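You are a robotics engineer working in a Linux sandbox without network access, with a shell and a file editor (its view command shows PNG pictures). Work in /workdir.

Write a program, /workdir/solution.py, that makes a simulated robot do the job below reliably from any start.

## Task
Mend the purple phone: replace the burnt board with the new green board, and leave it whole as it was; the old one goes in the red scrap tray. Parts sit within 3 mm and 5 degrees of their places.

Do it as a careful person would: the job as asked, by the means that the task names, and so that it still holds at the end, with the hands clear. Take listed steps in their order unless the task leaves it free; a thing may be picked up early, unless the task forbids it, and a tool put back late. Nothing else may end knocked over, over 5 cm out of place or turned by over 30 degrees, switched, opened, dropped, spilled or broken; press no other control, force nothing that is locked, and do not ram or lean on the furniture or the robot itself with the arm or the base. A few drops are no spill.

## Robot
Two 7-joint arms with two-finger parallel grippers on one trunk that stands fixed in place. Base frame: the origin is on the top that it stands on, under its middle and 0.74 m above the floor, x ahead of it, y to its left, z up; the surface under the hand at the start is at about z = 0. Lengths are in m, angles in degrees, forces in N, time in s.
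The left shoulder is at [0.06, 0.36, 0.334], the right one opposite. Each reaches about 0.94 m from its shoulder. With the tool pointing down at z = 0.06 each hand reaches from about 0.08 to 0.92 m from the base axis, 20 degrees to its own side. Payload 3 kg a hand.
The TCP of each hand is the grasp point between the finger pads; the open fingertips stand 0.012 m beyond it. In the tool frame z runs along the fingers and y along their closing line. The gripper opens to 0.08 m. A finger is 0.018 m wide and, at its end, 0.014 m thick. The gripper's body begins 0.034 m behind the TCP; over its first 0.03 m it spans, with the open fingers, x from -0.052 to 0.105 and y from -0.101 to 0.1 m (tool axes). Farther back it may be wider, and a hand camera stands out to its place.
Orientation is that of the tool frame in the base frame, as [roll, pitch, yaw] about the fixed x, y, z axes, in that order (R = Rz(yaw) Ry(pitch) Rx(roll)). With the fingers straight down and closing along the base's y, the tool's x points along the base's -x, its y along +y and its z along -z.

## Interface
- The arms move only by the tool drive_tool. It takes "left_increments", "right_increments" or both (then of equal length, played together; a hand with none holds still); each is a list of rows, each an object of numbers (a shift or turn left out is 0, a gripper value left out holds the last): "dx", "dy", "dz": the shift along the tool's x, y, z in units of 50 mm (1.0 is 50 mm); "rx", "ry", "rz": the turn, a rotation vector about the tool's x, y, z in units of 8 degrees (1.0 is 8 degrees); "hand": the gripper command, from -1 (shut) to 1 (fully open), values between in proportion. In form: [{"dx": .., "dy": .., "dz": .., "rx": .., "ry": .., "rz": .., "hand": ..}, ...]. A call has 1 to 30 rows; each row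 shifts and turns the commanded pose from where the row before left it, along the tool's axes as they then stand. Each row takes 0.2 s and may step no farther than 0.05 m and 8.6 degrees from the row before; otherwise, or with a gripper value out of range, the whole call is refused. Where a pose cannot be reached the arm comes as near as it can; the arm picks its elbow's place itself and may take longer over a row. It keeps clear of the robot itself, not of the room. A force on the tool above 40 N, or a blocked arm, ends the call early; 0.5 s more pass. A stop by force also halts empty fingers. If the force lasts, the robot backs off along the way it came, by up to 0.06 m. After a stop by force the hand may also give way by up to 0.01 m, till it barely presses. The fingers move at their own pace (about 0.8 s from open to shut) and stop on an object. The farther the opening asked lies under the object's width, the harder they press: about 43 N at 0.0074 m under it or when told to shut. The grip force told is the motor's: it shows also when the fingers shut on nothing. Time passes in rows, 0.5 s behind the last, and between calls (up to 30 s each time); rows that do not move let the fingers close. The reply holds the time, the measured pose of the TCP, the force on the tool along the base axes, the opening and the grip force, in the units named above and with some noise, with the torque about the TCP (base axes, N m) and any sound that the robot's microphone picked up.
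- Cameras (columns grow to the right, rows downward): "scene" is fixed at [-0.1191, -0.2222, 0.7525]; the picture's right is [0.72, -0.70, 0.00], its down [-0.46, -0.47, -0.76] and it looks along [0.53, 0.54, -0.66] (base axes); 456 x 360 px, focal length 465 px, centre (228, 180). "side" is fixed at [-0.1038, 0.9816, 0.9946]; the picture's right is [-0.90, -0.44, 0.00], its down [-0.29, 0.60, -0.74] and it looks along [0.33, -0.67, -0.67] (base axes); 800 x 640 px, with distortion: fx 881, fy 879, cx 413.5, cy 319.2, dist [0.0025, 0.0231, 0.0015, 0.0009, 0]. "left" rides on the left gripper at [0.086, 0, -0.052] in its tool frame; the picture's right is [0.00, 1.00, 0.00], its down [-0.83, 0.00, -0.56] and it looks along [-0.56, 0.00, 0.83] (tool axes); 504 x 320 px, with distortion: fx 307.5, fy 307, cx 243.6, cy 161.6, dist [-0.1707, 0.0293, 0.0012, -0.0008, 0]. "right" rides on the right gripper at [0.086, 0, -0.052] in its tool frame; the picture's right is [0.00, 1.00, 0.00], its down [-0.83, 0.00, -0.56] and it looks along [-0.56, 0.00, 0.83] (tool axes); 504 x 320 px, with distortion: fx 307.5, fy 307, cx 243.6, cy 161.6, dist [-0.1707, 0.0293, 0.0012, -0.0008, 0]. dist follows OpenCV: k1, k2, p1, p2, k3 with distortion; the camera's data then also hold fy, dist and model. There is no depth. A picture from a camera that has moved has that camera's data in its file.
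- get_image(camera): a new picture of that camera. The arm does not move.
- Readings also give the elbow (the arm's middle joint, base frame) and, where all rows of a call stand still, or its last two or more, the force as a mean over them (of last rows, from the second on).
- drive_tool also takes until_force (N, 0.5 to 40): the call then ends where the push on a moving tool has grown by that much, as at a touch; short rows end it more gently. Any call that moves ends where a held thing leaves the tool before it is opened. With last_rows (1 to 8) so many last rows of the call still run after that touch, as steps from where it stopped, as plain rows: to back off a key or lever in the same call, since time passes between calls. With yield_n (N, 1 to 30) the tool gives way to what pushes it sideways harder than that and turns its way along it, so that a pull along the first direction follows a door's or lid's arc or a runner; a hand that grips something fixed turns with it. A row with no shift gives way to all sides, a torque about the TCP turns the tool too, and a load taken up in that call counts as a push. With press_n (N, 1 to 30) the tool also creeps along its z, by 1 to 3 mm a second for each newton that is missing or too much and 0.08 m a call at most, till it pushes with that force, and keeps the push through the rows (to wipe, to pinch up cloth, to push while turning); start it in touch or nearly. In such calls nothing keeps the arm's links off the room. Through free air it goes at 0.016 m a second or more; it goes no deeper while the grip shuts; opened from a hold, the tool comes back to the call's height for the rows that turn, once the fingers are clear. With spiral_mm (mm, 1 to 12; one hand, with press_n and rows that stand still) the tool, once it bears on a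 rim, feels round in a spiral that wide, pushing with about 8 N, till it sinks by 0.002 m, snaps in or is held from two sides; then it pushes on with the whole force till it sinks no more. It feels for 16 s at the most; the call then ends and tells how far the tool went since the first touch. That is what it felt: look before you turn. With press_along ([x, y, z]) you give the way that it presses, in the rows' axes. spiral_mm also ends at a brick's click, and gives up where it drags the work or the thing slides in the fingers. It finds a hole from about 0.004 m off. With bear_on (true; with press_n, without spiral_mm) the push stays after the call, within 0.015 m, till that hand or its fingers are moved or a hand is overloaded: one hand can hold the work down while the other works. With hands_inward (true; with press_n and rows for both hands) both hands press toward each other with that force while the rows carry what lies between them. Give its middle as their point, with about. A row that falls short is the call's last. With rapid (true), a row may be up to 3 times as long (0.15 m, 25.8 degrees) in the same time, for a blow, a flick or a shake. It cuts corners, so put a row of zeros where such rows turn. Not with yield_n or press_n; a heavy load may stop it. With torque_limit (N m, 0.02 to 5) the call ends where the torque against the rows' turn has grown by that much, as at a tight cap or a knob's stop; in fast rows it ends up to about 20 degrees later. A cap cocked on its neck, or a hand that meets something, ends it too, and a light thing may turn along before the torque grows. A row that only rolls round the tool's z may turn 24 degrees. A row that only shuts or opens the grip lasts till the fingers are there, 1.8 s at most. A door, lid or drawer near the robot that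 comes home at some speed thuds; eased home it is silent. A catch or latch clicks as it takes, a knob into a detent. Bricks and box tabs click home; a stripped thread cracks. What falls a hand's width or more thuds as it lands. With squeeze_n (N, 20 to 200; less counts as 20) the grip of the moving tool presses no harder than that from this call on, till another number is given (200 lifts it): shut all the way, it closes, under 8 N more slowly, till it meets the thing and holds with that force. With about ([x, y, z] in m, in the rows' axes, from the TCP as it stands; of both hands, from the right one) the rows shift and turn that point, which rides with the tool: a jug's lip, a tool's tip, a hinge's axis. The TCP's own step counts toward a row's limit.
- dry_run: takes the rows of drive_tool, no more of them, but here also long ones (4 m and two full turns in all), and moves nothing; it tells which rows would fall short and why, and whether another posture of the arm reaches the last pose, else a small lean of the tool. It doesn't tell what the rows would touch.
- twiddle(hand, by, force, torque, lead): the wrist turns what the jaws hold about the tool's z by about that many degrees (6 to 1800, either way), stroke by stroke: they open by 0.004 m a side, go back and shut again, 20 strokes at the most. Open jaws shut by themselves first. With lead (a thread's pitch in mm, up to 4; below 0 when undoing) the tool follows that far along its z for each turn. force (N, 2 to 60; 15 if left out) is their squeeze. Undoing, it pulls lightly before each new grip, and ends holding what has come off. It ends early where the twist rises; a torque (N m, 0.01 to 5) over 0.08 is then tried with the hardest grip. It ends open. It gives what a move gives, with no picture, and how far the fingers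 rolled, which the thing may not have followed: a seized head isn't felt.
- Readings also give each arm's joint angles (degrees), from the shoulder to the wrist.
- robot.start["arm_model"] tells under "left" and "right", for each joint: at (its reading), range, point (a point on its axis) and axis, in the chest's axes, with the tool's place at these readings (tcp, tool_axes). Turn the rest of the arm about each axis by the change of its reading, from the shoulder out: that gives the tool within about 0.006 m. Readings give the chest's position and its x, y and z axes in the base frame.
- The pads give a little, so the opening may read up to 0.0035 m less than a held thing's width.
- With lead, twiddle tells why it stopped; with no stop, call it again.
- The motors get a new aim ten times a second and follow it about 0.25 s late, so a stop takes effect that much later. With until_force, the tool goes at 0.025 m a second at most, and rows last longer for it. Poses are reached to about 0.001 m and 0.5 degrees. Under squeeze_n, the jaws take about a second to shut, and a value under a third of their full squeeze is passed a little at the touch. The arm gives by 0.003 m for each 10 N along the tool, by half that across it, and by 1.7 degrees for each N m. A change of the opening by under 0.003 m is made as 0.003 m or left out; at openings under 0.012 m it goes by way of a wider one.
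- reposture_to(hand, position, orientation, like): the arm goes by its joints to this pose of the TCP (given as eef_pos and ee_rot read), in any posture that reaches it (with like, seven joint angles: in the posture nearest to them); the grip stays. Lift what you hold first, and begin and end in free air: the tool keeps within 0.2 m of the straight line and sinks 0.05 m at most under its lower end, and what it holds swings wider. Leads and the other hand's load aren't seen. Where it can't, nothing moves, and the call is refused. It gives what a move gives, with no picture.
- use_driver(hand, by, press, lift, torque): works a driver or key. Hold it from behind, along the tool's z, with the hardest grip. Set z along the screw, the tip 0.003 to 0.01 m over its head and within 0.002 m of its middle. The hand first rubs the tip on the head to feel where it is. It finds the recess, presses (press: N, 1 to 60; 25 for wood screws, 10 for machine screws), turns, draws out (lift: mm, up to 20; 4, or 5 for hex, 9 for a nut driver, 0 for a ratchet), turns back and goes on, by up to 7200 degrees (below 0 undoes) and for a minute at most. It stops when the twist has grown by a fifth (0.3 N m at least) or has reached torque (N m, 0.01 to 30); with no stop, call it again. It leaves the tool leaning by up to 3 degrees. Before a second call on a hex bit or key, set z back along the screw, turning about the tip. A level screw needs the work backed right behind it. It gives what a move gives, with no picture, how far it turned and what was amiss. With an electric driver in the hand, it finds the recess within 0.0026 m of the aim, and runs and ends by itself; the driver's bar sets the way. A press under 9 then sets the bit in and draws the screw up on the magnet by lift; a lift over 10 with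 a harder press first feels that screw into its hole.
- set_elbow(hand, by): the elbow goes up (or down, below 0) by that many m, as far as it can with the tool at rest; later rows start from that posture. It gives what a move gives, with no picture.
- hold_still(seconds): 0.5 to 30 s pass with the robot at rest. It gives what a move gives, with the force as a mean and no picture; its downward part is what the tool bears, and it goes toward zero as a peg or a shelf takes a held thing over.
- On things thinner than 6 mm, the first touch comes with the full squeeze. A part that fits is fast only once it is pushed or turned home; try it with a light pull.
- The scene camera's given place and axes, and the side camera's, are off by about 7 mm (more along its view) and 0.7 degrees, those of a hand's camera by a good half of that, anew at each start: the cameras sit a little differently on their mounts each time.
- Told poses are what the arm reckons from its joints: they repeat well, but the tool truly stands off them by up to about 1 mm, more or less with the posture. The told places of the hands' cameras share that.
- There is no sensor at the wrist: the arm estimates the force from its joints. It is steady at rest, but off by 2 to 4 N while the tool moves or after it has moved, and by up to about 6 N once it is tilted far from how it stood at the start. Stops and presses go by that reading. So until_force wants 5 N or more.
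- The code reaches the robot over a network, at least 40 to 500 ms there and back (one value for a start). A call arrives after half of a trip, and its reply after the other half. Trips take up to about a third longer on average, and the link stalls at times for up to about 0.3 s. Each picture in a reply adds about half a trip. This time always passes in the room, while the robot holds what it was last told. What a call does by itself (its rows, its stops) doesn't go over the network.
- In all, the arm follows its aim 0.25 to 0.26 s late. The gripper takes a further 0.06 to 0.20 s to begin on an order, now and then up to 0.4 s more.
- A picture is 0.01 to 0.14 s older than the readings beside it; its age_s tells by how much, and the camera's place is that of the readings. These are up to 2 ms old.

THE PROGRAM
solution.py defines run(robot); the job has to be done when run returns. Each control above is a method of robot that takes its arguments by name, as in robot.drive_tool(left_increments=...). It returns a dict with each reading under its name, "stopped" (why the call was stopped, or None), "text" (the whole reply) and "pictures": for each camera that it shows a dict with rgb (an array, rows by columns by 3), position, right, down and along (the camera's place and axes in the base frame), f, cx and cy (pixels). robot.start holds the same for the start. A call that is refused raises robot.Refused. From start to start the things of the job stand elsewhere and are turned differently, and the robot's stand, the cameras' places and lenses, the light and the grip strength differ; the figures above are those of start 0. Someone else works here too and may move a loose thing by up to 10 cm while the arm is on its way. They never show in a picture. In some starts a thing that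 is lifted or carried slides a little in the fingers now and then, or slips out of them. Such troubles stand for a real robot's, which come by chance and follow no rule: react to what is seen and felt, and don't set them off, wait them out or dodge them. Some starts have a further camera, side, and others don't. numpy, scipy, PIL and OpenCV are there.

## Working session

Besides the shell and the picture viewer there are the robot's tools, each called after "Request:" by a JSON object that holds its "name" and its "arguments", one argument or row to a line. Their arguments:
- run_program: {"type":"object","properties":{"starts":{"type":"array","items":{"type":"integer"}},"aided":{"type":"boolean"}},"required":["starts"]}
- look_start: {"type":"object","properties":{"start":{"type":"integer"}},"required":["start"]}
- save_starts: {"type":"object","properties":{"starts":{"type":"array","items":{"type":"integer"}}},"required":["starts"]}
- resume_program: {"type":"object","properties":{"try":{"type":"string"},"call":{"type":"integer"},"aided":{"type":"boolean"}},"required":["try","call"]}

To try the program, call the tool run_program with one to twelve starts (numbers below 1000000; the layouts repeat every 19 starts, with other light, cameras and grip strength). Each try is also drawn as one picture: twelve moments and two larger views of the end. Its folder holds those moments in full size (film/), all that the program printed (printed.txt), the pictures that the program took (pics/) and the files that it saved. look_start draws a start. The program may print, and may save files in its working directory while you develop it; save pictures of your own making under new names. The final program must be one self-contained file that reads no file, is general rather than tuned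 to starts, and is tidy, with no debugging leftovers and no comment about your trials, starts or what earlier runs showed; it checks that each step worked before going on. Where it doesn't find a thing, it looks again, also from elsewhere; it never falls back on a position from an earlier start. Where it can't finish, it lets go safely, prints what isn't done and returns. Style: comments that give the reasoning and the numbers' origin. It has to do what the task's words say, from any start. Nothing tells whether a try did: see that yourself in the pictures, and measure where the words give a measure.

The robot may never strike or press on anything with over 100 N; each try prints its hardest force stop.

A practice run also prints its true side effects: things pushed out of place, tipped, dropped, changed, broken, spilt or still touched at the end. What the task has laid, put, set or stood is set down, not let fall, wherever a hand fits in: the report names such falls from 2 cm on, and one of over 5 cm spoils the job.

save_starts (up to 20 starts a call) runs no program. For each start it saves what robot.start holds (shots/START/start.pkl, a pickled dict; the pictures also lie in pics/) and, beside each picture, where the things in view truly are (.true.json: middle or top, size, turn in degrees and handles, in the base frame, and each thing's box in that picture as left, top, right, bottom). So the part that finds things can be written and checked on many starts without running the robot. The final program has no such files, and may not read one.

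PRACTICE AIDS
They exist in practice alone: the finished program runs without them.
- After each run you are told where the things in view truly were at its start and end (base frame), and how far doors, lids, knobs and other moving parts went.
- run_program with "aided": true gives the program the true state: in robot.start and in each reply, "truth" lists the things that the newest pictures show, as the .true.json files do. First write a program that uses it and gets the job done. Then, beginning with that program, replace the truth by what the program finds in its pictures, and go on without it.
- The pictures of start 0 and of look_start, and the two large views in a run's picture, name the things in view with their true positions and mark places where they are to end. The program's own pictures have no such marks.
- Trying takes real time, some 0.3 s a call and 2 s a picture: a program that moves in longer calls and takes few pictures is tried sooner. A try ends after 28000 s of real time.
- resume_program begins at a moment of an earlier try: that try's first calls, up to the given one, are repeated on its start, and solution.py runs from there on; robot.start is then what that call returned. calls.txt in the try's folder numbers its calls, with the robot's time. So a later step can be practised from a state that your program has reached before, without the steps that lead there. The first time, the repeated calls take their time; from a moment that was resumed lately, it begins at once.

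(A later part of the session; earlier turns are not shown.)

```bash
cd /workdir; cat src/p4_hand.py
```

```text
# ------------------------------------------------------------------------------------------ hand

# The wrist reaches from yaw -90 to beyond 270. Wide turns are made at this place, where the
# hand's corners, 0.15 m out, clear both arms' bases.
LEAST_YAW = -90
TURNING_PLACE = (0.32, 0.0)
TIP = 0.0124  # the TCP's height over a surface that the fingertips touch


def grid(xs, ys, z):
    return np.stack(np.broadcast_arrays(np.array(xs)[:, None], ys, z), -1)


def hand_points(width, room):
    """Points on the hand's underside, in the tool frame, as it closes from width + room to width."""
    inner, outer = width / 2 + MM, (width + room) / 2
    across = np.linspace(-10, 10, 7) * MM
    half = [grid(across, np.linspace(inner, outer + 0.015, 8), TIP),
            grid(across, np.linspace(outer, outer + 0.03, 6), -0.004),  # thicker above the pads
            grid(np.linspace(-0.052, 0.105, 9), np.linspace(0, 0.101, 6), -0.034)]  # the body
    half = np.vstack([points.reshape(-1, 3) for points in half])
    return np.vstack([half, half * (1, -1, 1)])


def rows_between(start, goal, count):
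    """Equal rows for drive_tool, whose units are 0.05 m and 8 degrees."""
    shift, spin = (goal - start)[:3, 3] / count, spin_of(inv(start) @ goal) / count
    rows = []
    for done in range(count):
        axes = (start @ pose(spin=spin * done))[:3, :3]
        numbers = np.r_[axes.T @ shift / 0.05, spin / 8].tolist()
        rows.append(dict(zip(("dx", "dy", "dz", "rx", "ry", "rz"), numbers)))
    return rows


class Hand:
    """One arm, with its latest readings. aim is the pose from which its next rows start."""

    def __init__(self, robot, side):
        self.robot, self.side = robot, side
        self.yaw = 0.0  # counted on beyond 180 degrees
        self.held_gap = 0.0  # the opening on what it holds, or 0
        self.open_catches = 0  # the catches heard to pop, less those heard to snap
        self.read(robot.start)
        self.aim = self.tool

    def read(self, reply):
        turn = Rotation.from_euler("xyz", reply[self.side + "_ee_rot"], degrees=True)
        self.tool = pose(reply[self.side + "_eef_pos"], turn.as_rotvec(degrees=True))
        self.yaw += wrap(yaw_of(self.tool) - self.yaw)
        self.force = np.array(reply[self.side + "_force"])
        self.gap = reply[self.side + "_finger_gap"]

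    def call(self, control, **arguments):
        """Every call goes through here, since a sound may be told in any reply."""
        reply = getattr(self.robot, control)(**arguments)
        heard = " ".join(re.findall("heard:.*", reply["text"]))
        self.open_catches += heard.count("pop") - heard.count("snap")
        if self.side + "_eef_pos" in reply:
            self.read(reply)
        return reply

    def drive(self, rows, **options):
        """Plays rows. Returns whether a touch that until_force asked for ended them."""
        stopped = self.call("drive_tool", **{self.side + "_increments": rows}, **options)["stopped"]
        if stopped:
            self.aim = self.tool
        if self.gap < self.held_gap - 0.005:
            self.aim, self.held_gap = self.tool, 0.0
            raise Trouble("it left the fingers")
        if stopped and not ("until_force" in options and "force" in stopped):
            raise Trouble(stopped)
        return bool(stopped)

    def move(self, goal, step=0.03, trust=0.5, **options):
        """Goes straight to goal. Returns whether a touch ended the move.

        The share trust of the miss is made up for in the next move. Under load it must be 0, as
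        the miss is then the arm's give.
        """
        for _ in range(2):  # the arm may need a second go while it shifts its elbow
            rows = max(norm((goal - self.aim)[:3, 3]) / step, norm(spin_of(inv(self.aim) @ goal)) / 7)
            if self.drive(rows_between(self.aim, goal, int(np.clip(np.ceil(rows), 1, 30))), **options):
                return True
            if not trust or close_to(self.tool, goal, 0.003, 3):
                miss = inv(goal) @ self.tool
                self.aim = goal @ pose(trust * miss[:3, 3], trust * spin_of(miss))
                return False
            self.aim = self.tool
        raise Trouble("the arm fell short")

    def way_to(self, goal):
        """The poses on the way to goal: up, round by the side that the wrist allows, across, down."""
        height = max(self.aim[2, 3], goal[2, 3])
        turn = (yaw_of(goal) - LEAST_YAW) % 360 + LEAST_YAW - self.yaw
        way = [self.aim, at_height(self.aim, height)]
        if abs(turn) > 100:
            way += [down(*TURNING_PLACE, height, self.yaw + turn * third / 3) for third in range(4)]
        way.append(at_height(goal, height))
        return [b for a, b in zip(way, way[1:]) if not close_to(a, b, 0.003, 1)
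                and not close_to(b, goal, 0.003, 1)] + [goal]

    def travel(self, goal, step=0.03):
        for place in self.way_to(goal):
            self.move(place, step)

    def reaches(self, *goals):
        """Whether it could travel to the first of these poses and go on through the others."""
        way = [self.aim] + self.way_to(goals[0]) + list(goals[1:])
        rows = [rows_between(a, b, 1)[0] for a, b in zip(way, way[1:])]
        return "fall short" not in self.call("dry_run", **{self.side + "_increments": rows})["text"]

    def grip(self, gap, **options):
        self.held_gap = 0.0
        self.drive([{"hand": min(gap / 0.04 - 1, 1.0)}], **options)

    def lower(self, goal, beyond):
        """Goes down to goal and that far beyond it, or till it touches.

        The last 8 mm take 4 mm a second, since the arm's mass makes a blow of any faster touch.
        The force is told up to 4 N off, so a touch is twice that.
        """
        if self.aim[2, 3] > goal[2, 3] + 0.01:
            self.move(up(0.008) @ goal, until_force=8)
        self.move(up(-beyond) @ goal, step=0.0008, trust=0, until_force=8)

    def rise(self, height):
        """Straight up to that height, if it is lower."""
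        if self.tool[2, 3] < height - 0.001:
            self.move(at_height(self.aim, height), step=0.01, trust=0)

    def press(self, limit, catches):
        """From a touch, pushes down till only so many catches are open, with limit N more at most.

        The arm gives 0.3 mm a newton along the tool, so a step of 1.2 mm adds 4 N. Across it
        gives half that; following that give lets the part slide into its seat. Afterwards the
        push is eased to a few N but not lifted, or the fingers would pull the part out again.
        """
        rest, floor = self.force, self.tool[2, 3] - 0.006
        for _ in range(20):
            load = self.force - rest
            if self.open_catches <= catches or load[2] > limit or self.tool[2, 3] < floor:
                break
            self.move(level(*load[:2] * 0.15 * MM, -1.2 * MM) @ self.aim, trust=0)
        for _ in range(3):
            load = self.force - rest
            if load[2] > 7:
                ease = level(*load[:2] * 0.12 * MM, (load[2] - 3) * 0.3 * MM)
                self.move(ease @ self.aim, step=0.002, trust=0)
```

```bash
cd /workdir; sed -n 1,330p src/p5_job.py
```

```text
# ------------------------------------------------------------------------------------------- job

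CARRY = 0.044  # a carried part's underside: 4 mm over the whole phone, and under 5 cm over the mat
HOVER = 0.052  # the empty hand's lowest point: 12 mm over the phone
SUPPORTS = (0.0, 0.0135, 0.034)  # the mat, the board's rest or the holder's base, the open phone
GRIP = 40  # N; the pull that frees a part is borne by the pads' friction alone
LEAFLET = 0.47  # the hand keeps off the slope of the leaflet, which rises at 54 degrees behind this x

# Poses (x, y, z, yaw, lean) that together show the bench between the robot and the leaflet.
SURVEY = ((0.35, 0.12, 0.32, 0, 35), (0.30, 0.22, 0.24, 0, 30), (0.33, -0.04, 0.24, 0, 25))
# Lower poses, from which even the speaker is 14 px wide. Each shows 0.2 by 0.3 m.
CLOSE_LOOKS = [(x, y, 0.12, 0, 25) for x in (0.28, 0.40) for y in (-0.15, -0.03, 0.09, 0.21, 0.33)]
# Poses over the phone that differ enough to tell the camera's shifts from its turns.
CALIBRATION = ((-0.03, 0, 0.13, 0, 0), (0.03, 0, 0.12, 0, 25),
               (-0.03, 0, 0.09, -30, 0), (-0.03, 0, 0.09, 30, 0))


class Thing:
    def __init__(self, name, shape):
        self.name, self.shape = name, shape
        self.frame = None  # where it was last seen


class Part(Thing):
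    """A part of the phone. Its numbers are given in mm.

    home is its seat's x and z in the holder's frame, and spot the x from the robot and the y from the
    holder at which it is best laid aside. grasp and pull are the TCP's x and z in its own frame: at z = 13.6 the
    fingertips end 1.2 mm above its underside, and so above the phone's rim.
    """

    def __init__(self, name, shape, home, spot, grasp=(0, 13.6), pull=None):
        super().__init__(name, shape)
        self.spot, self.home = np.multiply(spot, MM), level(home[0] * MM, 0, home[1] * MM)
        self.grasp, self.pull = (down(x * MM, 0, z * MM) for x, z in (grasp, pull or grasp))
        self.seated = True

    def width(self, grasp):
        x0, x1, y0, y1, _ = self.shape.blocks[0]
        return y1 - y0 if abs(grasp[1, 1]) > 0.7 else x1 - x0

    def grasps(self):
        """Ways to grip it, as (cost, kind, grasp): its own grasp turned, leaned, rolled and slid.

        A turn by 90 degrees grips it by its ends. The costs are on the scale of bite().
        """
        x0, x1, *_ = self.shape.blocks[0]
        for turn, lean, roll, slide in itertools.product(
                (0, 180, 90, 270), (0, 15, 25, -15), (0, 12, -12), (0, 5, -5, 18, -18)):
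            width = self.width(level(0, 0, 0, turn))
            if width < 0.07:
                x = (x0 + x1) / 2 if turn % 180 else self.grasp[0, 3]
                z = self.grasp[2, 3] - TIP - width / 2 * np.sin(np.radians(abs(roll)))
                tips = level(x, 0, z, turn) @ pose((slide * MM, 0, 0), (roll, 0, 0))
                cost = (turn != 0) + abs(lean) / 40 + abs(roll) / 12 + min(abs(slide), 7) / 7
                yield cost, (turn, lean), tips @ down(0, 0, 0, 0, lean) @ up(-TIP)

    def bite(self, grasp):
        """How deep, in mm, the worse of the two pads holds it, as a mean over its best 5 mm."""
        x0, x1, y0, y1, top = self.shape.blocks[0]
        sides = np.array([1, -1]) * (self.width(grasp) / 2 - 2 * MM)
        x, y, z = apply(grasp, grid(np.arange(-9, 10) * MM, sides, TIP)).T
        depth = np.clip(top - z, 0, top) * ((x0 < x) & (x < x1) & (y0 < y) & (y < y1))
        return np.sort(depth)[:, -5:].mean(1).min() / MM


class Job:
    def __init__(self, robot):
        self.robot, self.hand = robot, Hand(robot, "right")
        self.told_mount = inv(self.hand.tool) @ camera_frame(robot.start["pictures"]["right"])
        self.mount = self.told_mount
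        self.survey = []  # the first wide views, which also show where the mat is free
        self.held, self.hold = None, None  # the part in the hand, and its frame in the tool's
        self.hold_seen = False

        self.holder = Thing("phone", draw_phone())
        self.tray = Thing("scrap tray", draw_tray())
        self.rest = Thing("board's rest", draw_rest())
        # The spots leave room round each part, and no part is carried over another.
        self.cover = Part("back cover", draw_cover(), (0, 30), (385, -215))
        # The pads are twice as wide as the speaker, so they grip it off its middle: clear of the
        # battery's guides when pulling, and clear of the board's blocks when putting it in.
        self.covering = [
            self.cover,
            Part("aerial", draw_aerial(), (-49, 31), (390, -130), (0, 14)),
            Part("battery", draw_battery(), (-6, 32), (260, -215), (0, 13.3)),
            Part("speaker", draw_speaker(), (-43.5, 32), (250, -135), (4, 13.5), (-2.5, 12.9))]
        self.old = Part("burnt board", draw_board("brown", "gold", "black"), (-51, 31), (310, -130))
        self.new = Part("new board", draw_board("green", "silver", "silver"), (-51, 31), (310, -130))
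        self.new.seated = False
        self.parts = self.covering + [self.old, self.new]

    # ----- looking

    def look(self):
        picture = self.hand.call("get_image", camera="right")["pictures"]["right"]
        tool = camera_frame(picture) @ inv(self.told_mount)
        return View(picture, tool, self.hand.gap, self.mount)

    def look_from(self, place):
        self.hand.travel(place)
        return self.look()

    def mat(self):
        """The mat's height as the arm reckons it."""
        return 0.0 if self.holder.frame is None else self.holder.frame[2, 3]

    def accept(self, view, thing, fits, least):
        """Takes the best fit that has the thing's colour as its frame, if it agrees well enough."""
        for frame, score in sorted(fits, key=score_of, reverse=True):
            mistaken = thing is self.old and colour_fits(view, self.new.shape, frame)
            if score >= least and colour_fits(view, thing.shape, frame) and not mistaken:
                thing.frame = frame
                return score
        return 0.0

    def see(self, view, thing, spread=LYING):
        """Measures a thing near where it is expected. Returns the agreement, or 0 if it's not there."""
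        fits = [track(view, thing.shape, thing.frame, spread)]
        if fits[0][1] < SURE and isinstance(thing, Part):
            frame, score = track(view, thing.shape, thing.frame, ASKEW)
            fits.append((frame, score - 0.1))  # a freer fit always agrees a little better
        return self.accept(view, thing, fits, thing.shape.fair)

    def search(self, view, thing, around, radius, least=0.75):
        """Looks for a thing in any turn: at the height of around, then on what else it may lie on."""
        heights = sorted(SUPPORTS, key=lambda height: abs(height - around[2, 3]))
        for height in heights if isinstance(thing, Part) else SUPPORTS[:1]:
            starts = guesses(view, thing.shape, at_height(around, self.mat() + height), radius)
            for spread in (LYING, ASKEW) if thing.frame is not None else (LYING,):
                fits = [refine(view, thing.shape, start, spread, (10, 7, 5, 3, 2, 2)) for start in starts]
                if self.accept(view, thing, fits, least):
                    return True
        return False

    def sight(self, view, thing):
        """Finds a thing that may have been moved: in this view, or else from elsewhere."""
        score = self.see(view, thing)
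        if score < SURE:
            found = self.search(view, thing, thing.frame, 0.11, max(0.75, score + 0.1))
            if not score and not found:
                self.hunt(thing)

    def hunt(self, thing):
        """Looks for a thing from over its last place, then from ever farther."""
        last = level(*SURVEY[0][:2]) if thing.frame is None else thing.frame
        x, y = last[:2, 3]
        places = [(np.clip(x + 0.02, 0.26, 0.40), y, 0.12, 0, 25)]
        places += sorted(CLOSE_LOOKS, key=lambda place: np.hypot(place[0] - x, place[1] - y))
        for place in places + list(SURVEY):
            if self.hand.reaches(down(*place)):
                view = self.look_from(down(*place))
                if self.search(view, thing, level(*place[:2], last[2, 3], yaw_of(last)), 0.04 + place[2]):
                    return
        raise Stuck(f"the {thing.name} was not found")

    def seat(self, part):
        return self.holder.frame @ part.home

    def placed(self):
        """All things with their frames."""
        things = [(thing, thing.frame) for thing in (self.holder, self.tray, self.rest)]
        things += [(part, self.seat(part) if part.seated else part.frame) for part in self.parts]
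        return [(thing, frame) for thing, frame in things if frame is not None]

    def measure_hold(self, view):
        """Sees how the held part sits in the fingers, where it may have slid."""
        self.held.frame = view.tool @ self.hold
        self.hold_seen = self.see(view, self.held, HELD) > 0
        self.hold = inv(view.tool) @ self.held.frame

    # ----- getting ready

    def get_ready(self):
        """Moves the left hand aside, calibrates the right camera and finds the three things."""
        left, hand = Hand(self.robot, "left"), self.hand
        left.travel(down(0.33, 0.66, 0.36))
        hand.travel(down(0.38, hand.tool[1, 3], 0.34))  # the leaflet is 0.27 m tall
        # With its elbow out to the right, the arm reaches over to the left arm's base.
        hand.call("reposture_to", hand="right", position=[0.36, 0.10, 0.33],
                  orientation=[180, 0, 180], like=[50, 0, 10, 120, 0, 55, 65])
        hand.aim = hand.tool
        self.survey = [self.look_from(down(*place)) for place in SURVEY]
        self.mount = mount_from_fingers(self.survey, self.told_mount)
        self.find(self.holder)
        self.calibrate()
        self.find(self.tray)
        self.find(self.new, SUPPORTS[1])
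        if self.new.frame[2, 3] > self.mat() + SUPPORTS[1] / 2:
            self.rest.frame = at_height(self.new.frame, self.mat())

    def find(self, thing, height=0.0):
        for view, place in zip(self.survey, SURVEY):
            view.set_mount(self.mount)
            if self.search(view, thing, level(place[0] - 0.04, place[1], height), place[2]):
                return
        self.hunt(thing)

    def calibrate(self):
        holder = self.holder
        for _ in range(3):
            views = [self.look_from(holder.frame @ down(*place)) for place in CALIBRATION]
            mount, frame, score = mount_from_phone(views, self.mount, holder.shape, holder.frame)
            if score >= SURE and colour_fits(views[0], self.cover.shape, frame @ self.cover.home):
                self.mount, holder.frame = mount, frame
                return
            self.hunt(holder)
        raise Stuck("the phone could not be measured")

    # ----- taking a part

    def take(self, part):
        """Grips a part wherever it is, and lifts it to the carrying height."""
        hand = self.hand
        for _ in range(5):
            grasp = self.approach(part)
            if grasp is not None:
                break
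        else:
            raise Trouble("the fingers did not get round it")
        catches = hand.open_catches
        hand.grip(max(part.width(grasp) - 0.02, 0), squeeze_n=GRIP)
        if not -0.003 < hand.gap - part.width(grasp) < 0.004:  # the pads give by about 1 mm
            raise Trouble(f"the fingers closed to {hand.gap / MM:.0f} mm")
        hand.held_gap = hand.gap
        self.held, self.hold = part, inv(grasp)
        if self.in_seat(part):
            self.pull(part, catches)
        else:
            hand.move(up(max(self.mat() + CARRY - part.frame[2, 3], 0.008)) @ hand.aim, step=0.01)
        self.rise(CARRY)
        self.measure_hold(self.look())

    def in_seat(self, part):
        return part.seated or close_to(part.frame, self.seat(part), 0.003, 5)

    def approach(self, part):
        """Brings the open fingers round a part. Returns the grasp, or None if it needs another go."""
        hand = self.hand

        def measure(look_for):
            """The holder is a surer guide to a seated part than the part's own edges."""
            found = look_for(self.look(), self.holder if part.seated else part)
            part.frame = self.seat(part) if part.seated else part.frame
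            return found

        part.frame = self.seat(part) if part.seated else part.frame
        grasp, room = self.choose_grasp(part)
        hand.grip(part.width(grasp) + room if room else 0.08)
        hand.travel(self.above(part.frame @ grasp))
        measure(self.sight)
        grasp, room = self.choose_grasp(part)
        if not close_to(hand.tool, self.above(part.frame @ grasp), 0.008, 10):
            return None
        if not room:
            return self.drag(part, grasp)
        if abs(hand.gap - part.width(grasp) - room) > 0.003:
            hand.grip(part.width(grasp) + room)
        goal = part.frame @ grasp
        for height, step in ((0.012, 0.004), (0.005, 0.002), (0, 0.001)):
            if hand.move(up(height) @ goal, step=step, trust=0.8, until_force=8):
                break
        if measure(self.see) and close_to(hand.tool, part.frame @ grasp, 0.002, 3):
            return grasp
        self.rise(HOVER)
        return None

    def raised(self, tool, height):
        """That pose of the tool, raised if need be till the whole hand is so high over the mat."""
        lowest = apply(tool, hand_points(0.06, 0.02))[:, 2].min()
        return up(max(self.mat() + height - lowest, 0)) @ tool

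    def above(self, goal):
        return self.raised(up(0.02) @ goal, HOVER)

    def rise(self, height):
        self.hand.rise(self.raised(self.hand.tool, height)[2, 3])

    def clearance(self, points):
        """How far the lowest of these points stays above all that is known to lie under it."""
        least = np.min(points[:, 2] - np.maximum(self.mat(), 1.4 * (points[:, 0] - LEAFLET)))
        for thing, frame in self.placed():
            x, y, z = apply(inv(frame), points).T
            for x0, x1, y0, y1, top in thing.shape.blocks:
                least = np.min(z[(x0 < x) & (x < x1) & (y0 < y) & (y < y1)] - top, initial=least)
        return least

    def choose_grasp(self, part):
        """The best grasp that the arm reaches, and the room by which the fingers open for it.

        Each is raised till the hand clears its surroundings, and must then still bite 2.5 mm deep.
        If none does, the room is 0 and the grasp is the place of the shut fingers on the part.
        """
        choices = [(-9, "pull", part.pull, 0.015)] if self.in_seat(part) else []
        for (cost, kind, grasp), room in itertools.product(part.grasps(), (0.015, 0.007)):
            tool = part.frame @ grasp
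            clear = self.clearance(apply(tool, hand_points(part.width(grasp), room)))
            grasp = inv(part.frame) @ up(max(0.5 * MM - clear, 0)) @ tool
            if part.bite(grasp) > 2.5:
                cost += abs(yaw_of(tool)) / 120 + tilt_of(tool) / 50 + (room < 0.01)
                choices.append((cost - min(part.bite(grasp), 3.5), kind, grasp, room))
        top = apply(part.frame, np.array([0, 0, part.shape.blocks[0][4]])) + (0, 0, TIP)
        choices += [(9, yaw, inv(part.frame) @ down(*top, yaw), 0) for yaw in (0, 90, 180)]
        tried = set()
        for _, kind, grasp, room in sorted(choices, key=lambda choice: choice[0]):
            goal = part.frame @ grasp
            if kind not in tried and self.hand.reaches(self.above(goal), goal):
                return grasp, room
            tried.add(kind)
        raise Stuck(f"the {part.name} is out of reach")

    def drag(self, part, grasp):
        """Slides a part that leaves the fingers no room toward bare mat, under the shut fingertips."""
        hand = self.hand
        way = self.free_spot(part, part.frame[:2, 3])[:2, 3] - part.frame[:2, 3]
        way = level(*way * min(1, 0.05 / (norm(way) + MM)))
        hand.grip(0.0)
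        hand.lower(part.frame @ grasp, 0.005)
        hand.move(way @ hand.aim, step=0.002, trust=0, press_n=6)
        part.frame, hand.aim = way @ part.frame, hand.tool
        self.rise(HOVER)

    def pull(self, part, catches):
        """Pulls a part out of its catch. While that holds, the arm's give keeps it short of its aim.

        The holder's near end lifts at 14 N, and a catch may take a little more. Short tugs, ever
        harder, then add the holder's inertia to its weight.
        """
        hand, start = self.hand, self.hand.aim
```

```bash
cd /workdir; sed -n '331,$p' src/p5_job.py; cat dev/dbg.py dev/drop.py dev/build.sh
```

```text
        self.holder.shape = draw_holder()
        try:
            for tug in (0, 0.04, 0.05, 0.07, 0.09):
                if tug:
                    hand.drive([{"dz": -tug / 0.05}, {"dz": (tug + 0.002) / 0.05}], rapid=True)
                    hand.aim = up(-0.002) @ hand.aim
                hand.move(up(0.01) @ start, step=0.001, trust=0)
                if hand.aim[2, 3] - hand.tool[2, 3] < 0.003 and hand.force[2] > -8:
                    part.seated = False
                    return
        finally:
            part.seated &= hand.open_catches <= catches  # it may pop and then leave the fingers
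        hand.move(up(0.001) @ start, step=0.001, trust=0)
        self.release(0.015)
        raise Trouble("it did not come off")

    # ----- putting a part down

    def carry(self, frame):
        """Carries the held part low to over that frame, and looks how it sits by then."""
        goal = at_height(frame, self.mat() + CARRY) @ inv(self.hold)
        self.hand.travel(self.raised(goal, CARRY), step=0.02)
        view = self.look()
        self.measure_hold(view)
        return view

    def release(self, room):
        """Opens to room more than the held part's width, and rises."""
        hand, part, width = self.hand, self.held, self.hand.gap + MM
        part.frame, self.held = hand.tool @ self.hold, None
        hand.grip(width + 0.006)  # the first step frees it without a jerk
        if room > 0.006:
            hand.grip(width + room)
        hand.aim = hand.tool
        self.rise(HOVER)

    def set_down(self, frame, room):
        """Lowers the held part till it touches at that frame, lets go, and sees where it lies."""
        part = self.held
        self.hand.lower(frame @ inv(self.hold), 0.005)
        self.release(room)
        part.frame = frame
        self.sight(self.look(), part)

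    def free_spot(self, part, wish):
        """The bare mat nearest to the place wished for that has room for the part and the fingers."""
        points = grid(np.arange(0.12, 0.52, 0.005), np.arange(-0.35, 0.4, 0.005), self.mat())
        mat = np.any([view.shows(points) & has_hue(view.colours(points), COLOURS["blue"])
                      for view in self.survey], 0)
        mat = cv2.medianBlur(mat.astype(np.uint8), 3)  # drops its printed lines
        empty = np.ones_like(mat)
        for other, frame in self.placed():
            x, y, _ = np.moveaxis(apply(inv(frame), points), -1, 0)
            for x0, x1, y0, y1, _ in other.shape.blocks if other is not part else ():
                empty[(x0 < x) & (x < x1) & (y0 < y) & (y < y1)] = 0
        x0, x1, _, y1 = part.shape.bounds()
        free = True
        for area, margin in ((mat, 0.005), (empty, 0.03)):  # an open finger stands out 0.022 m
            room = [2 * int((half + margin) / 0.005) + 1 for half in (max(-x0, x1), y1)]
            free &= cv2.erode(area, np.ones(room, np.uint8), borderValue=0) > 0
        # The hand's body stands out 0.105 m toward the robot and 0.052 m toward the leaflet.
        spots = points[free & (points[..., 0] > 0.22) & (points[..., 0] < LEAFLET - 0.052)]
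        if not len(spots):
            raise Stuck(f"there is no room on the mat for the {part.name}")
        return level(*spots[norm(spots[:, :2] - wish, axis=1).argmin()])

    def lay_aside(self, part):
        spot = self.free_spot(part, part.spot + (0, self.holder.frame[1, 3]))
        if abs(yaw_of(inv(self.hold)) - LEAST_YAW) < 20:  # keeps the wrist off its limit
            spot = spot @ level(0, 0, 0, 20)
        self.carry(spot)
        self.set_down(spot, 0.012)

    def scrap(self, part):
        """Lays the part in the tray, with the fingers closing along the tray's length."""
        tray = self.tray
        for _ in range(4):
            expected = tray.frame
            place = self.place_in_tray()
            self.sight(self.carry(place), tray)
            if close_to(expected, tray.frame, 0.008, 10):
                self.set_down(self.place_in_tray(), 0.006)
                break
        if self.held or not self.in_tray(part):
            raise Trouble("it is not in the tray")

    def place_in_tray(self):
        """The tray's floor is 4 mm up, and a board's middle lies 7 mm ahead of its origin."""
        places = [self.tray.frame @ level(0, 0, 0.004, turn) @ level(-0.007, 0) for turn in (0, 180)]
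        for place in sorted(places, key=lambda place: abs(yaw_of(place @ inv(self.hold)))):
            goal = place @ inv(self.hold)
            if self.hand.reaches(up(CARRY - 0.004) @ goal, goal):
                return place
        raise Trouble("the tray is out of reach")

    def in_tray(self, part):
        x, y, z = (inv(self.tray.frame) @ part.frame)[:3, 3]
        return abs(x) < 0.03 and abs(y) < 0.035 and z < 0.012

    # ----- putting a part in

    def insert(self, part):
        """Lines the held part up with its seat, lowers it in and presses it home."""
        hand = self.hand
        if not any(other.seated for other in self.parts):
            hand.open_catches = self.empty_seats(part) + 1  # whatever was heard so far
        if not self.line_up(part):
            self.lay_aside(part)
            raise Trouble("it has to be gripped anew")
        goal = self.seat(part) @ inv(self.hold)
        hand.lower(goal, 0.002)
        if hand.tool[2, 3] - goal[2, 3] < 0.0035:  # any higher, it rests on a rim
            hand.press(24, self.empty_seats(part))  # any harder, it would slide in the fingers
        self.release(0.012)
        self.press_home(part)

    def line_up(self, part):
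        """Brings the held part to 9 mm over its seat. Returns False if it is not held well enough.

        Part and holder are measured in the same picture, so the camera's errors cancel.
        """
        hand = self.hand
        if self.held_well():
            self.sight(self.carry(self.seat(part)), self.holder)
        if not self.held_well():
            return False
        hand.travel(up(0.013) @ self.seat(part) @ inv(self.hold), step=0.02)
        for _ in range(3):
            hand.move(up(0.009) @ self.seat(part) @ inv(self.hold), step=0.004, trust=0.8)
            view = self.look()
            self.measure_hold(view)
            if not self.see(view, self.holder):
                raise Trouble("the phone is not where it was")
            if not self.held_well() or close_to(part.frame, up(0.009) @ self.seat(part), 0.002, 1.5):
                break
        return self.held_well()

    def held_well(self):
        """With another grasp, the fingers might meet the phone before the part is in."""
        return self.hold_seen and close_to(inv(self.hold), self.held.grasp, 0.003, 4)

    def empty_seats(self, part):
        """The catches that are to stay open once this part is in."""
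        return sum(not other.seated for other in self.covering + [self.new] if other is not part)

    def press_home(self, part):
        """Checks a part that was put in, and presses on it with shut fingers till it has snapped."""
        hand = self.hand
        for presses in range(4):
            view = self.look()
            self.sight(view, self.holder)
            part.frame = self.seat(part)
            if not self.see(view, part) or not close_to(part.frame, self.seat(part), 0.003, 3):
                raise Trouble("it does not lie in its seat")
            if hand.open_catches <= self.empty_seats(part):
                part.seated = True
                return
            if presses < 3:
                hand.grip(0.0)
                top = self.seat(part) @ down(0, 0, part.shape.blocks[0][4] + TIP)
                hand.travel(up(0.009) @ top)
                hand.lower(top, 0.006)
                hand.press(30, self.empty_seats(part))
                hand.rise(hand.tool[2, 3] + 0.016)
                hand.aim = hand.tool
                hand.grip(0.07)
                hand.travel(self.above(top))
        raise Trouble("it was not heard to snap in")

    # ----- the whole job

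    def shift(self, part, put):
        """Takes a part and puts it somewhere. After any trouble it goes on from where the part is."""
        for attempt in range(7):
            try:
                if self.held is None:
                    if attempt:  # whatever went wrong may have shifted the holder too
                        self.sight(self.look_from(self.holder.frame @ down(-0.02, 0, 0.08)), self.holder)
                    self.take(part)
                return put(part)
            except (Trouble, self.robot.Refused) as trouble:
                print(f"{part.name}: {trouble}; trying again")
                self.back_off()
        raise Stuck(f"the {part.name} could not be handled")

    def back_off(self):
        """Rises after a trouble, with open fingers unless they still hold the part."""
        hand = self.hand
        if self.held and not hand.held_gap:
            lost = hand.tool @ self.hold
            self.held.frame, self.held = level(*lost[:2, 3], self.mat(), yaw_of(lost)), None
        if not self.held:
            hand.grip(hand.gap + 0.006)
        self.rise(HOVER)

    def steps(self):
        """Off in the reverse of the leaflet's order, and on again in its order."""
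        steps = [("find the phone, the tray and the new board", self.get_ready)]
        steps += [(f"take off the {part.name}", partial(self.shift, part, self.lay_aside))
                  for part in self.covering]
        steps += [("put the burnt board in the scrap tray", partial(self.shift, self.old, self.scrap))]
        steps += [(f"put in the {part.name}", partial(self.shift, part, self.insert))
                  for part in [self.new] + self.covering[::-1]]
        return steps

    def leave(self):
        """Lays down what the hand still holds, and takes the hand away."""
        if self.held:
            self.back_off()
        if self.held:
            self.lay_aside(self.held)
        self.hand.grip(self.hand.gap + 0.006)
        self.hand.rise(0.2)


def run(robot):
    job = Job(robot)
    steps = job.steps()
    try:
        while steps:
            steps[0][1]()
            steps.pop(0)
    except (Stuck, Trouble, robot.Refused) as reason:
        print(f"Stopped: {reason}. Not done: {'; '.join(name for name, _ in steps)}.")
    else:
        print("The phone is whole with its new board, and the burnt one is in the scrap tray.")
    job.leave()


# ======================= dev logging (not part of the final program)
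import pickle, time, traceback
np.set_printoptions(precision=1, suppress=True, linewidth=200)
import builtins
_out = open('log.txt', 'w')
def print(*a):
    builtins.print(*a, file=_out, flush=True)
    if not isinstance(a[0], str) or not a[0].strip()[:1].isdigit(): builtins.print('%.0f s:' % LOG['t'], ' '.join(map(str, a)).replace('; trying again', '')[:90].replace('The phone is whole with its new board, and the burnt one is in the scrap tray.', 'OK'))
LOG = dict(n=0, t=0.0, views=[], truth=[], job=None)
def six(f): return np.r_[f[:3, 3]/MM, spin_of(f)]
def xyz(f): return '[%.1f %.1f %.1f yaw %.1f tilt %.1f]' % (*(f[:3, 3]/MM), yaw_of(f), tilt_of(f))
def say(*a): print('%6.1f' % LOG['t'], *a)
_call = Hand.call
def call(self, control, **kw):
    r = _call(self, control, **kw)
    LOG['t'] = r.get('time', LOG['t'])
    if 'truth' in r and control == 'get_image': LOG['truth'] = r['truth']
    for l in r['text'].split('\n'):
        if l.startswith('heard'): say('   ', l, '-> open', self.open_catches)
    if r['stopped'] and 'limit' in r['stopped']: print('LIMIT', [f.name for f in traceback.extract_stack() if f.name in dir(Job)][-2:])
    if r['stopped']: say('    stop:', r['stopped'][:90], xyz(self.tool), 'F', self.force, 'gap', self.gap)
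    if control == 'dry_run' and 'short' in r['text']: say('    dry:', r['text'][:200])
    return r
Hand.call = call
_look = Job.look
def look(self):
    v = _look(self); LOG['n'] += 1; v.n = LOG['n']; LOG['job'] = self
    who = [f.name for f in traceback.extract_stack()[:-1] if f.name in dir(Job) and f.name not in ('look_from', 'shift', 'wrapped', 'look')]
    LOG['views'].append(dict(n=v.n, who=who, tool=v.tool, gap=v.gap, mount=self.mount, truth=LOG['truth'], held=self.held and self.held.name, hold=self.hold,
                             lens={k: x for k, x in v.lens.items() if k != 'rgb'}, fits=[]))
    return v
Job.look = look
TRUE = {'back cover': 'purple', 'aerial': 'aerial', 'battery': 'silver battery', 'speaker': 'speaker', 'burnt board': 'burnt', 'new board': 'new green', 'scrap tray': 'red scrap', 'phone': 'clamped'}
_accept = Job.accept
def accept(self, view, thing, fits, least):
    before = thing.frame
    s = _accept(self, view, thing, fits, least)
    rec = LOG['views'][view.n-1]
    best = max(fits, key=score_of) if fits else (None, 0)
    rec['fits'].append((thing.name, before, thing.frame if s else best[0], s, best[1]))
    tr = [(t['centre'], t['yaw']+90, t['tilt']) for t in rec['truth'] if TRUE[thing.name] in t['name']]
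    kind = 'search' if len(fits) > 2 else 'see'
    say('  #%d %s %s %s %.2f' % (view.n, '/'.join(rec['who']), kind, thing.name, s or -best[1]), xyz(thing.frame if s else best[0]) if fits else '',
        'd', six(inv(before) @ thing.frame) if s and before is not None else '', *(['T', tr[0]] if tr else []))
    return s
Job.accept = accept
_press = Hand.press
def press(self, limit, catches):
    log = []; z0 = self.tool[2, 3]; f0 = self.force; mv = self.move
    def move(*a, **k):
        r = mv(*a, **k); log.append('%.1f:%s' % ((self.tool[2, 3]-z0)/MM, np.round(self.force-f0).astype(int).tolist())); return r
    self.move = move
    try: _press(self, limit, catches)
    finally:
        del self.move; say('    press', limit, 'from z %.1f' % (z0/MM), ' '.join(log))
Hand.press = press
def announce(name):
    f = getattr(Job, name)
    def wrapped(self, *a):
        if name != 'release': say(name.upper(), *[getattr(x, 'name', '') for x in a])
        else: say('    release at', xyz(self.hand.tool), 'part-seat', six(inv(self.seat(self.held)) @ self.hand.tool @ self.hold), 'hold', six(self.hold @ self.held.grasp))
        r = f(self, *a)
        if name == 'take': say('    gap %.1f' % (self.hand.gap/MM), 'hold', six(inv(self.hold) @ inv(a[0].grasp)), 'F', self.hand.force)
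        if name == 'calibrate': say('    mount', six(inv(self.told_mount) @ self.mount), xyz(self.holder.frame))
        return r
    setattr(Job, name, wrapped)
for name in ('take', 'insert', 'scrap', 'lay_aside', 'hunt', 'release', 'calibrate', 'drag'): announce(name)
_choose = Job.choose_grasp
def choose(self, part):
    g, room = _choose(self, part); T = part.frame @ g
    if not (close_to(g, part.grasp, 1e-4, 0.1) or close_to(g, part.pull, 1e-4, 0.1)):
        say('    grasp', g[:3, 3]/MM, 'turn %.0f rel tilt %.0f' % (yaw_of(g), tilt_of(g)), 'tool', xyz(T), 'room', room, 'bite %.1f' % part.bite(g))
    return g, room
Job.choose_grasp = choose
_run = run
def run(robot):
    try: _run(robot)
    finally: pickle.dump(LOG['views'], open('views.pkl', 'wb'))

# dev: lets go of each part once per carry, at a random point of the way
import zlib
DROP = dict(rng=None, done=set(), n=0)
_carry = Job.carry
def carry(self, frame):
    h, part = self.hand, self.held
    if DROP['rng'] is None: DROP['rng'] = np.random.default_rng(zlib.crc32(self.survey[0].rgb.tobytes()))
    key = (part.name, self.step_no); rng = DROP['rng']
    if key not in DROP['done']:
        DROP['done'].add(key)
        goal = self.raised(at_height(frame, self.mat() + CARRY) @ inv(self.hold), CARRY)
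        d = norm((goal - h.aim)[:3, 3]); n = int(np.ceil(max(d/0.02, norm(spin_of(inv(h.aim) @ goal))/7)))
        if n < 25 and d > 0.05:
            far = rng.uniform(0.02, 0.13)
            far = far if rng.random() < 0.5 or self.step_no < 6 else d - far + 0.02
            k = int(np.clip(round(far/d*n), 1, n))
            rows = rows_between(h.aim, goal, n)[:k + 1]
            rows[max(k - 1, 0)]['hand'] = min((h.gap + 0.02)/0.04 - 1, 1)
            h.held_gap = 0.0
            h.call('drive_tool', right_increments=rows); h.aim = h.tool
            r = h.call('get_image', camera='scene')
            tr = [(t['centre'], t['yaw']+90, t['tilt']) for t in r['truth'] if TRUE[part.name] in t['name']]
            rel = [(np.round((np.array(c) - self.holder.frame[:3, 3])/MM).astype(int).tolist(), y, t) for c, y, t in tr]
            say('DROP', part.name, rel)
            raise Trouble('dropped %s' % rel)
    return _carry(self, frame)
Job.carry = carry
_shift = Job.shift
Job.step_no = 0
def shift(self, part, put):
    self.step_no += 1
    return _shift(self, part, put)
Job.shift = shift
#!/bin/sh
cd /workdir
python - <<'PY'
import re,glob
s='\n\n\n'.join(open(f).read().strip('\n') for f in sorted(glob.glob('/workdir/src/p*.py')))+'\n'
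open('/workdir/tmp/clean.py','w').write(s)
PY
if [ "$1" = clean ]; then cp tmp/clean.py solution.py; else cat tmp/clean.py dev/dbg.py $1 > solution.py; fi
python -m py_compile solution.py && wc -l tmp/clean.py
```

```bash
cd /workdir; cat dev/off.py dev/show.py dev/l2.sh dev/sub.py; ls runs | tail -40; for s in 130 131 132 133; do echo == $s; cat runs/025_start$s/printed.txt; done
```

```text
"""offline helpers on top of the solution's vision code"""
import sys, pickle, glob, time, os
for p in ('p1_frames', 'p2_shapes', 'p3_vision'): exec(open('/workdir/src/%s.py' % p).read())
np.set_printoptions(precision=2, suppress=True, linewidth=200)
RUNS = ['012_start1', '012_start16'] + ['015_start%d' % i for i in (3, 5, 7, 10, 11, 18, 19, 23)]
X = pickle.load(open('/workdir/tmp/mount1.pkl', 'rb'))
def six(f): return np.r_[f[:3, 3]/MM, spin_of(f)]
def F(run, tag): return sorted(glob.glob('/workdir/runs/%s/*%s.pkl' % (run, tag)))
_off = {}
def offset(run):
    if run not in _off:
        r = pickle.load(open(F(run, 'fingers')[-1], 'rb')); q = r['reading']
        T = pose(q['right_eef_pos'], Rotation.from_euler('xyz', q['right_ee_rot'], degrees=True).as_rotvec(degrees=True))
        _off[run] = inv(T) @ camera_frame(r['pictures']['right'])
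    return _off[run]
def views(run, tag):
    out = []
    for f in F(run, tag):
        r = pickle.load(open(f, 'rb')); p = r['pictures']['right']
        v = View(p, camera_frame(p) @ inv(offset(run)), r['reading']['right_finger_gap'], offset(run) @ nudge(X[run][:6]))
        v.truth = r.get('truth', []); v.name = run+'/'+os.path.basename(f)[:-4]; out.append(v)
    return out
NAME = dict(cover='purple', aerial='aerial', battery='silver battery', speaker='speaker', old='burnt', new='new green', tray='red scrap', holder='clamped', phone='clamped')
SHAPES = dict(cover=draw_cover(), aerial=draw_aerial(), battery=draw_battery(), speaker=draw_speaker(), old=draw_board('brown', 'gold', 'black'), new=draw_board('green', 'silver', 'silver'), tray=draw_tray(), holder=draw_holder(), phone=draw_phone())
def true_frame(v, k):
    for t in v.truth:
        if NAME[k] in t['name']:
            return level(*t['centre'][:2], max(t['foot_top_z'][0], 0), t['yaw']+90) @ level({'old': -0.007, 'new': -0.007, 'holder': -0.004, 'phone': -0.004}.get(k, 0), 0)
def canvas(v, scale=3, gamma=0.7):
    return cv2.resize((255*(v.rgb/np.percentile(v.rgb, 99.7)).clip(0, 1)**gamma).astype(np.uint8)[:, :, ::-1].copy(), None, fx=scale, fy=scale, interpolation=cv2.INTER_CUBIC)
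def overlay(v, shape, M, scale=2, im=None):
    if im is None: im = canvas(v, scale)
    m = Match(v, shape, M, 2)
    for p, g, i in zip(v.project(apply(M, m.points)), m.agrees, m.seen):
        if i: cv2.circle(im, tuple(np.round((p+0.5)*scale*4-2).astype(int)), 6, (0, 255, 0) if g else (0, 0, 255), -1, cv2.LINE_AA, 2)
    return im
def tile(ims, cols):
    H = max(i.shape[0] for i in ims); W = max(i.shape[1] for i in ims)
    ims = [cv2.copyMakeBorder(i, 0, H-i.shape[0], 0, W-i.shape[1], 0) for i in ims]
    while len(ims) % cols: ims.append(np.zeros_like(ims[0]))
    return np.vstack([np.hstack(ims[i:i+cols]) for i in range(0, len(ims), cols)])
def logged(run):
    """views of a run of the real program"""
    recs = pickle.load(open('/workdir/runs/%s/views.pkl' % run, 'rb'))
    files = sorted(glob.glob('/workdir/runs/%s/pics/*_right.png' % run), key=lambda f: int(os.path.basename(f).split('_')[0]))[1:]
    out = {}
    for r, f in zip(recs, files):
        v = View(dict(r['lens'], rgb=cv2.imread(f)[:, :, ::-1]), r['tool'], r['gap'], r['mount']); v.rec = r; v.truth = r['truth']; v.file = f; v.mount = r['mount']
        out[r['n']] = v
    assert len(recs) == len(files), (len(recs), len(files))
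    return out
KEY = {'back cover': 'cover', 'aerial': 'aerial', 'battery': 'battery', 'speaker': 'speaker', 'burnt board': 'old', 'new board': 'new', 'scrap tray': 'tray', 'phone': 'holder'}
# show.py scale cols run:n[,n..] ...  -> tmp/a.png with the last fit of each thing drawn
exec(open('/workdir/dev/off.py').read())
scale=float(sys.argv[1]); ims=[]
for a in sys.argv[3:]:
    run,ns=a.split(':'); V=logged(run)
    for n in ns.split(','):
        v=V[int(n)]; im=canvas(v,scale)
        for name,fr in {f[0]:f[2] for f in v.rec['fits']}.items():
            if fr is not None: overlay(v,SHAPES[KEY[name]],fr,scale,im)
        cv2.putText(im,'%s #%s %s'%(run,n,'/'.join(v.rec['who'])),(5,18),0,0.6,(0,255,255),2); ims.append(im)
cv2.imwrite('/workdir/tmp/a.png',tile(ims,int(sys.argv[2])))
#!/bin/sh
# l2.sh run from to [width]: log between two times, without failed search fits
awk -v a=$2 -v b=$3 '{t=$1+0; if (t>0) T=t} T>=a && T<=b' /workdir/runs/$1/log.txt | grep -vE "search [a-z ]* -0\.|see phone (1.00|0.9)" | sed 's/stopped in row [0-9]* (right hand): //; s/the force on the tool changed by as much as was asked; the/touch/; s/take\/approach\/measure//; s/take\/approach//; s/ d \[[^]]*\]//; s/  */ /g' | uniq | cut -c1-${4:-165}
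def sub(path, pairs):
    s = open(path).read()
    for a, b in pairs:
        assert s.count(a) == 1, (path, a, s.count(a))
        s = s.replace(a, b)
    open(path, 'w').write(s)
def between(path, start, end, new):
    s = open(path).read(); a = s.index(start); b = s.index(end, a)
    open(path, 'w').write(s[:a] + new + s[b:])
015_start7
016_start0
016_start2
016_start4
017_start0
017_start2
017_start4
018_start101
018_start103
018_start106
018_start107
018_start108
018_start109
018_start110
018_start111
019_start101
020_start101
021_start101
022_start101
022_start109
022_start120
022_start121
022_start122
022_start123
022_start124
022_start125
022_start126
022_start127
022_start128
022_start129
023_start101
023_start111
023_start128
024_start101
024_start109
024_start111
025_start130
025_start131
025_start132
025_start133
== 130
50 s: back cover: dropped [([10, -64, 22], 15.0, 26)]
104 s: back cover: the fingers did not get round it
182 s: aerial: dropped [([-45, -11, 37], -6.0, 10)]
240 s: battery: dropped [([-9, -85, 3], 2.0, 0)]
292 s: speaker: dropped []
378 s: Stopped: the speaker was not found. Not done: take off the speaker; put the burnt board in
== 131
51 s: back cover: dropped [([11, -72, 15], 0.0, 22)]
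102 s: back cover: the fingers did not get round it
157 s: back cover: the fingers did not get round it
212 s: back cover: the fingers did not get round it
266 s: back cover: the fingers did not get round it
320 s: back cover: the fingers did not get round it
375 s: back cover: the fingers did not get round it
376 s: Stopped: the back cover could not be handled. Not done: take off the back cover; take off 
== 132
63 s: back cover: dropped [([21, -80, 14], -1.0, 18)]
129 s: aerial: dropped [([-11, -64, 11], -1.0, 17)]
223 s: aerial: the fingers did not get round it
313 s: aerial: the fingers did not get round it
402 s: aerial: the fingers did not get round it
491 s: aerial: the fingers did not get round it
578 s: aerial: the fingers did not get round it
665 s: aerial: the fingers did not get round it
668 s: Stopped: the aerial could not be handled. Not done: take off the aerial; take off the batt
== 133
50 s: back cover: dropped [([17, -68, 17], 0.0, 25)]
130 s: aerial: dropped [([-21, -61, 12], 21.0, 18)]
164 s: aerial: the fingers did not get round it
211 s: battery: dropped [([-20, -71, 14], 8.0, 25)]
269 s: speaker: dropped [([-37, -11, 35], -6.0, 170)]
324 s: speaker: the fingers did not get round it
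374 s: speaker: the fingers did not get round it
435 s: speaker: the fingers did not get round it
489 s: speaker: the fingers did not get round it
537 s: speaker: the fingers did not get round it
581 s: speaker: the fingers did not get round it
583 s: Stopped: the speaker could not be handled. Not done: take off the speaker; put the burnt b
```

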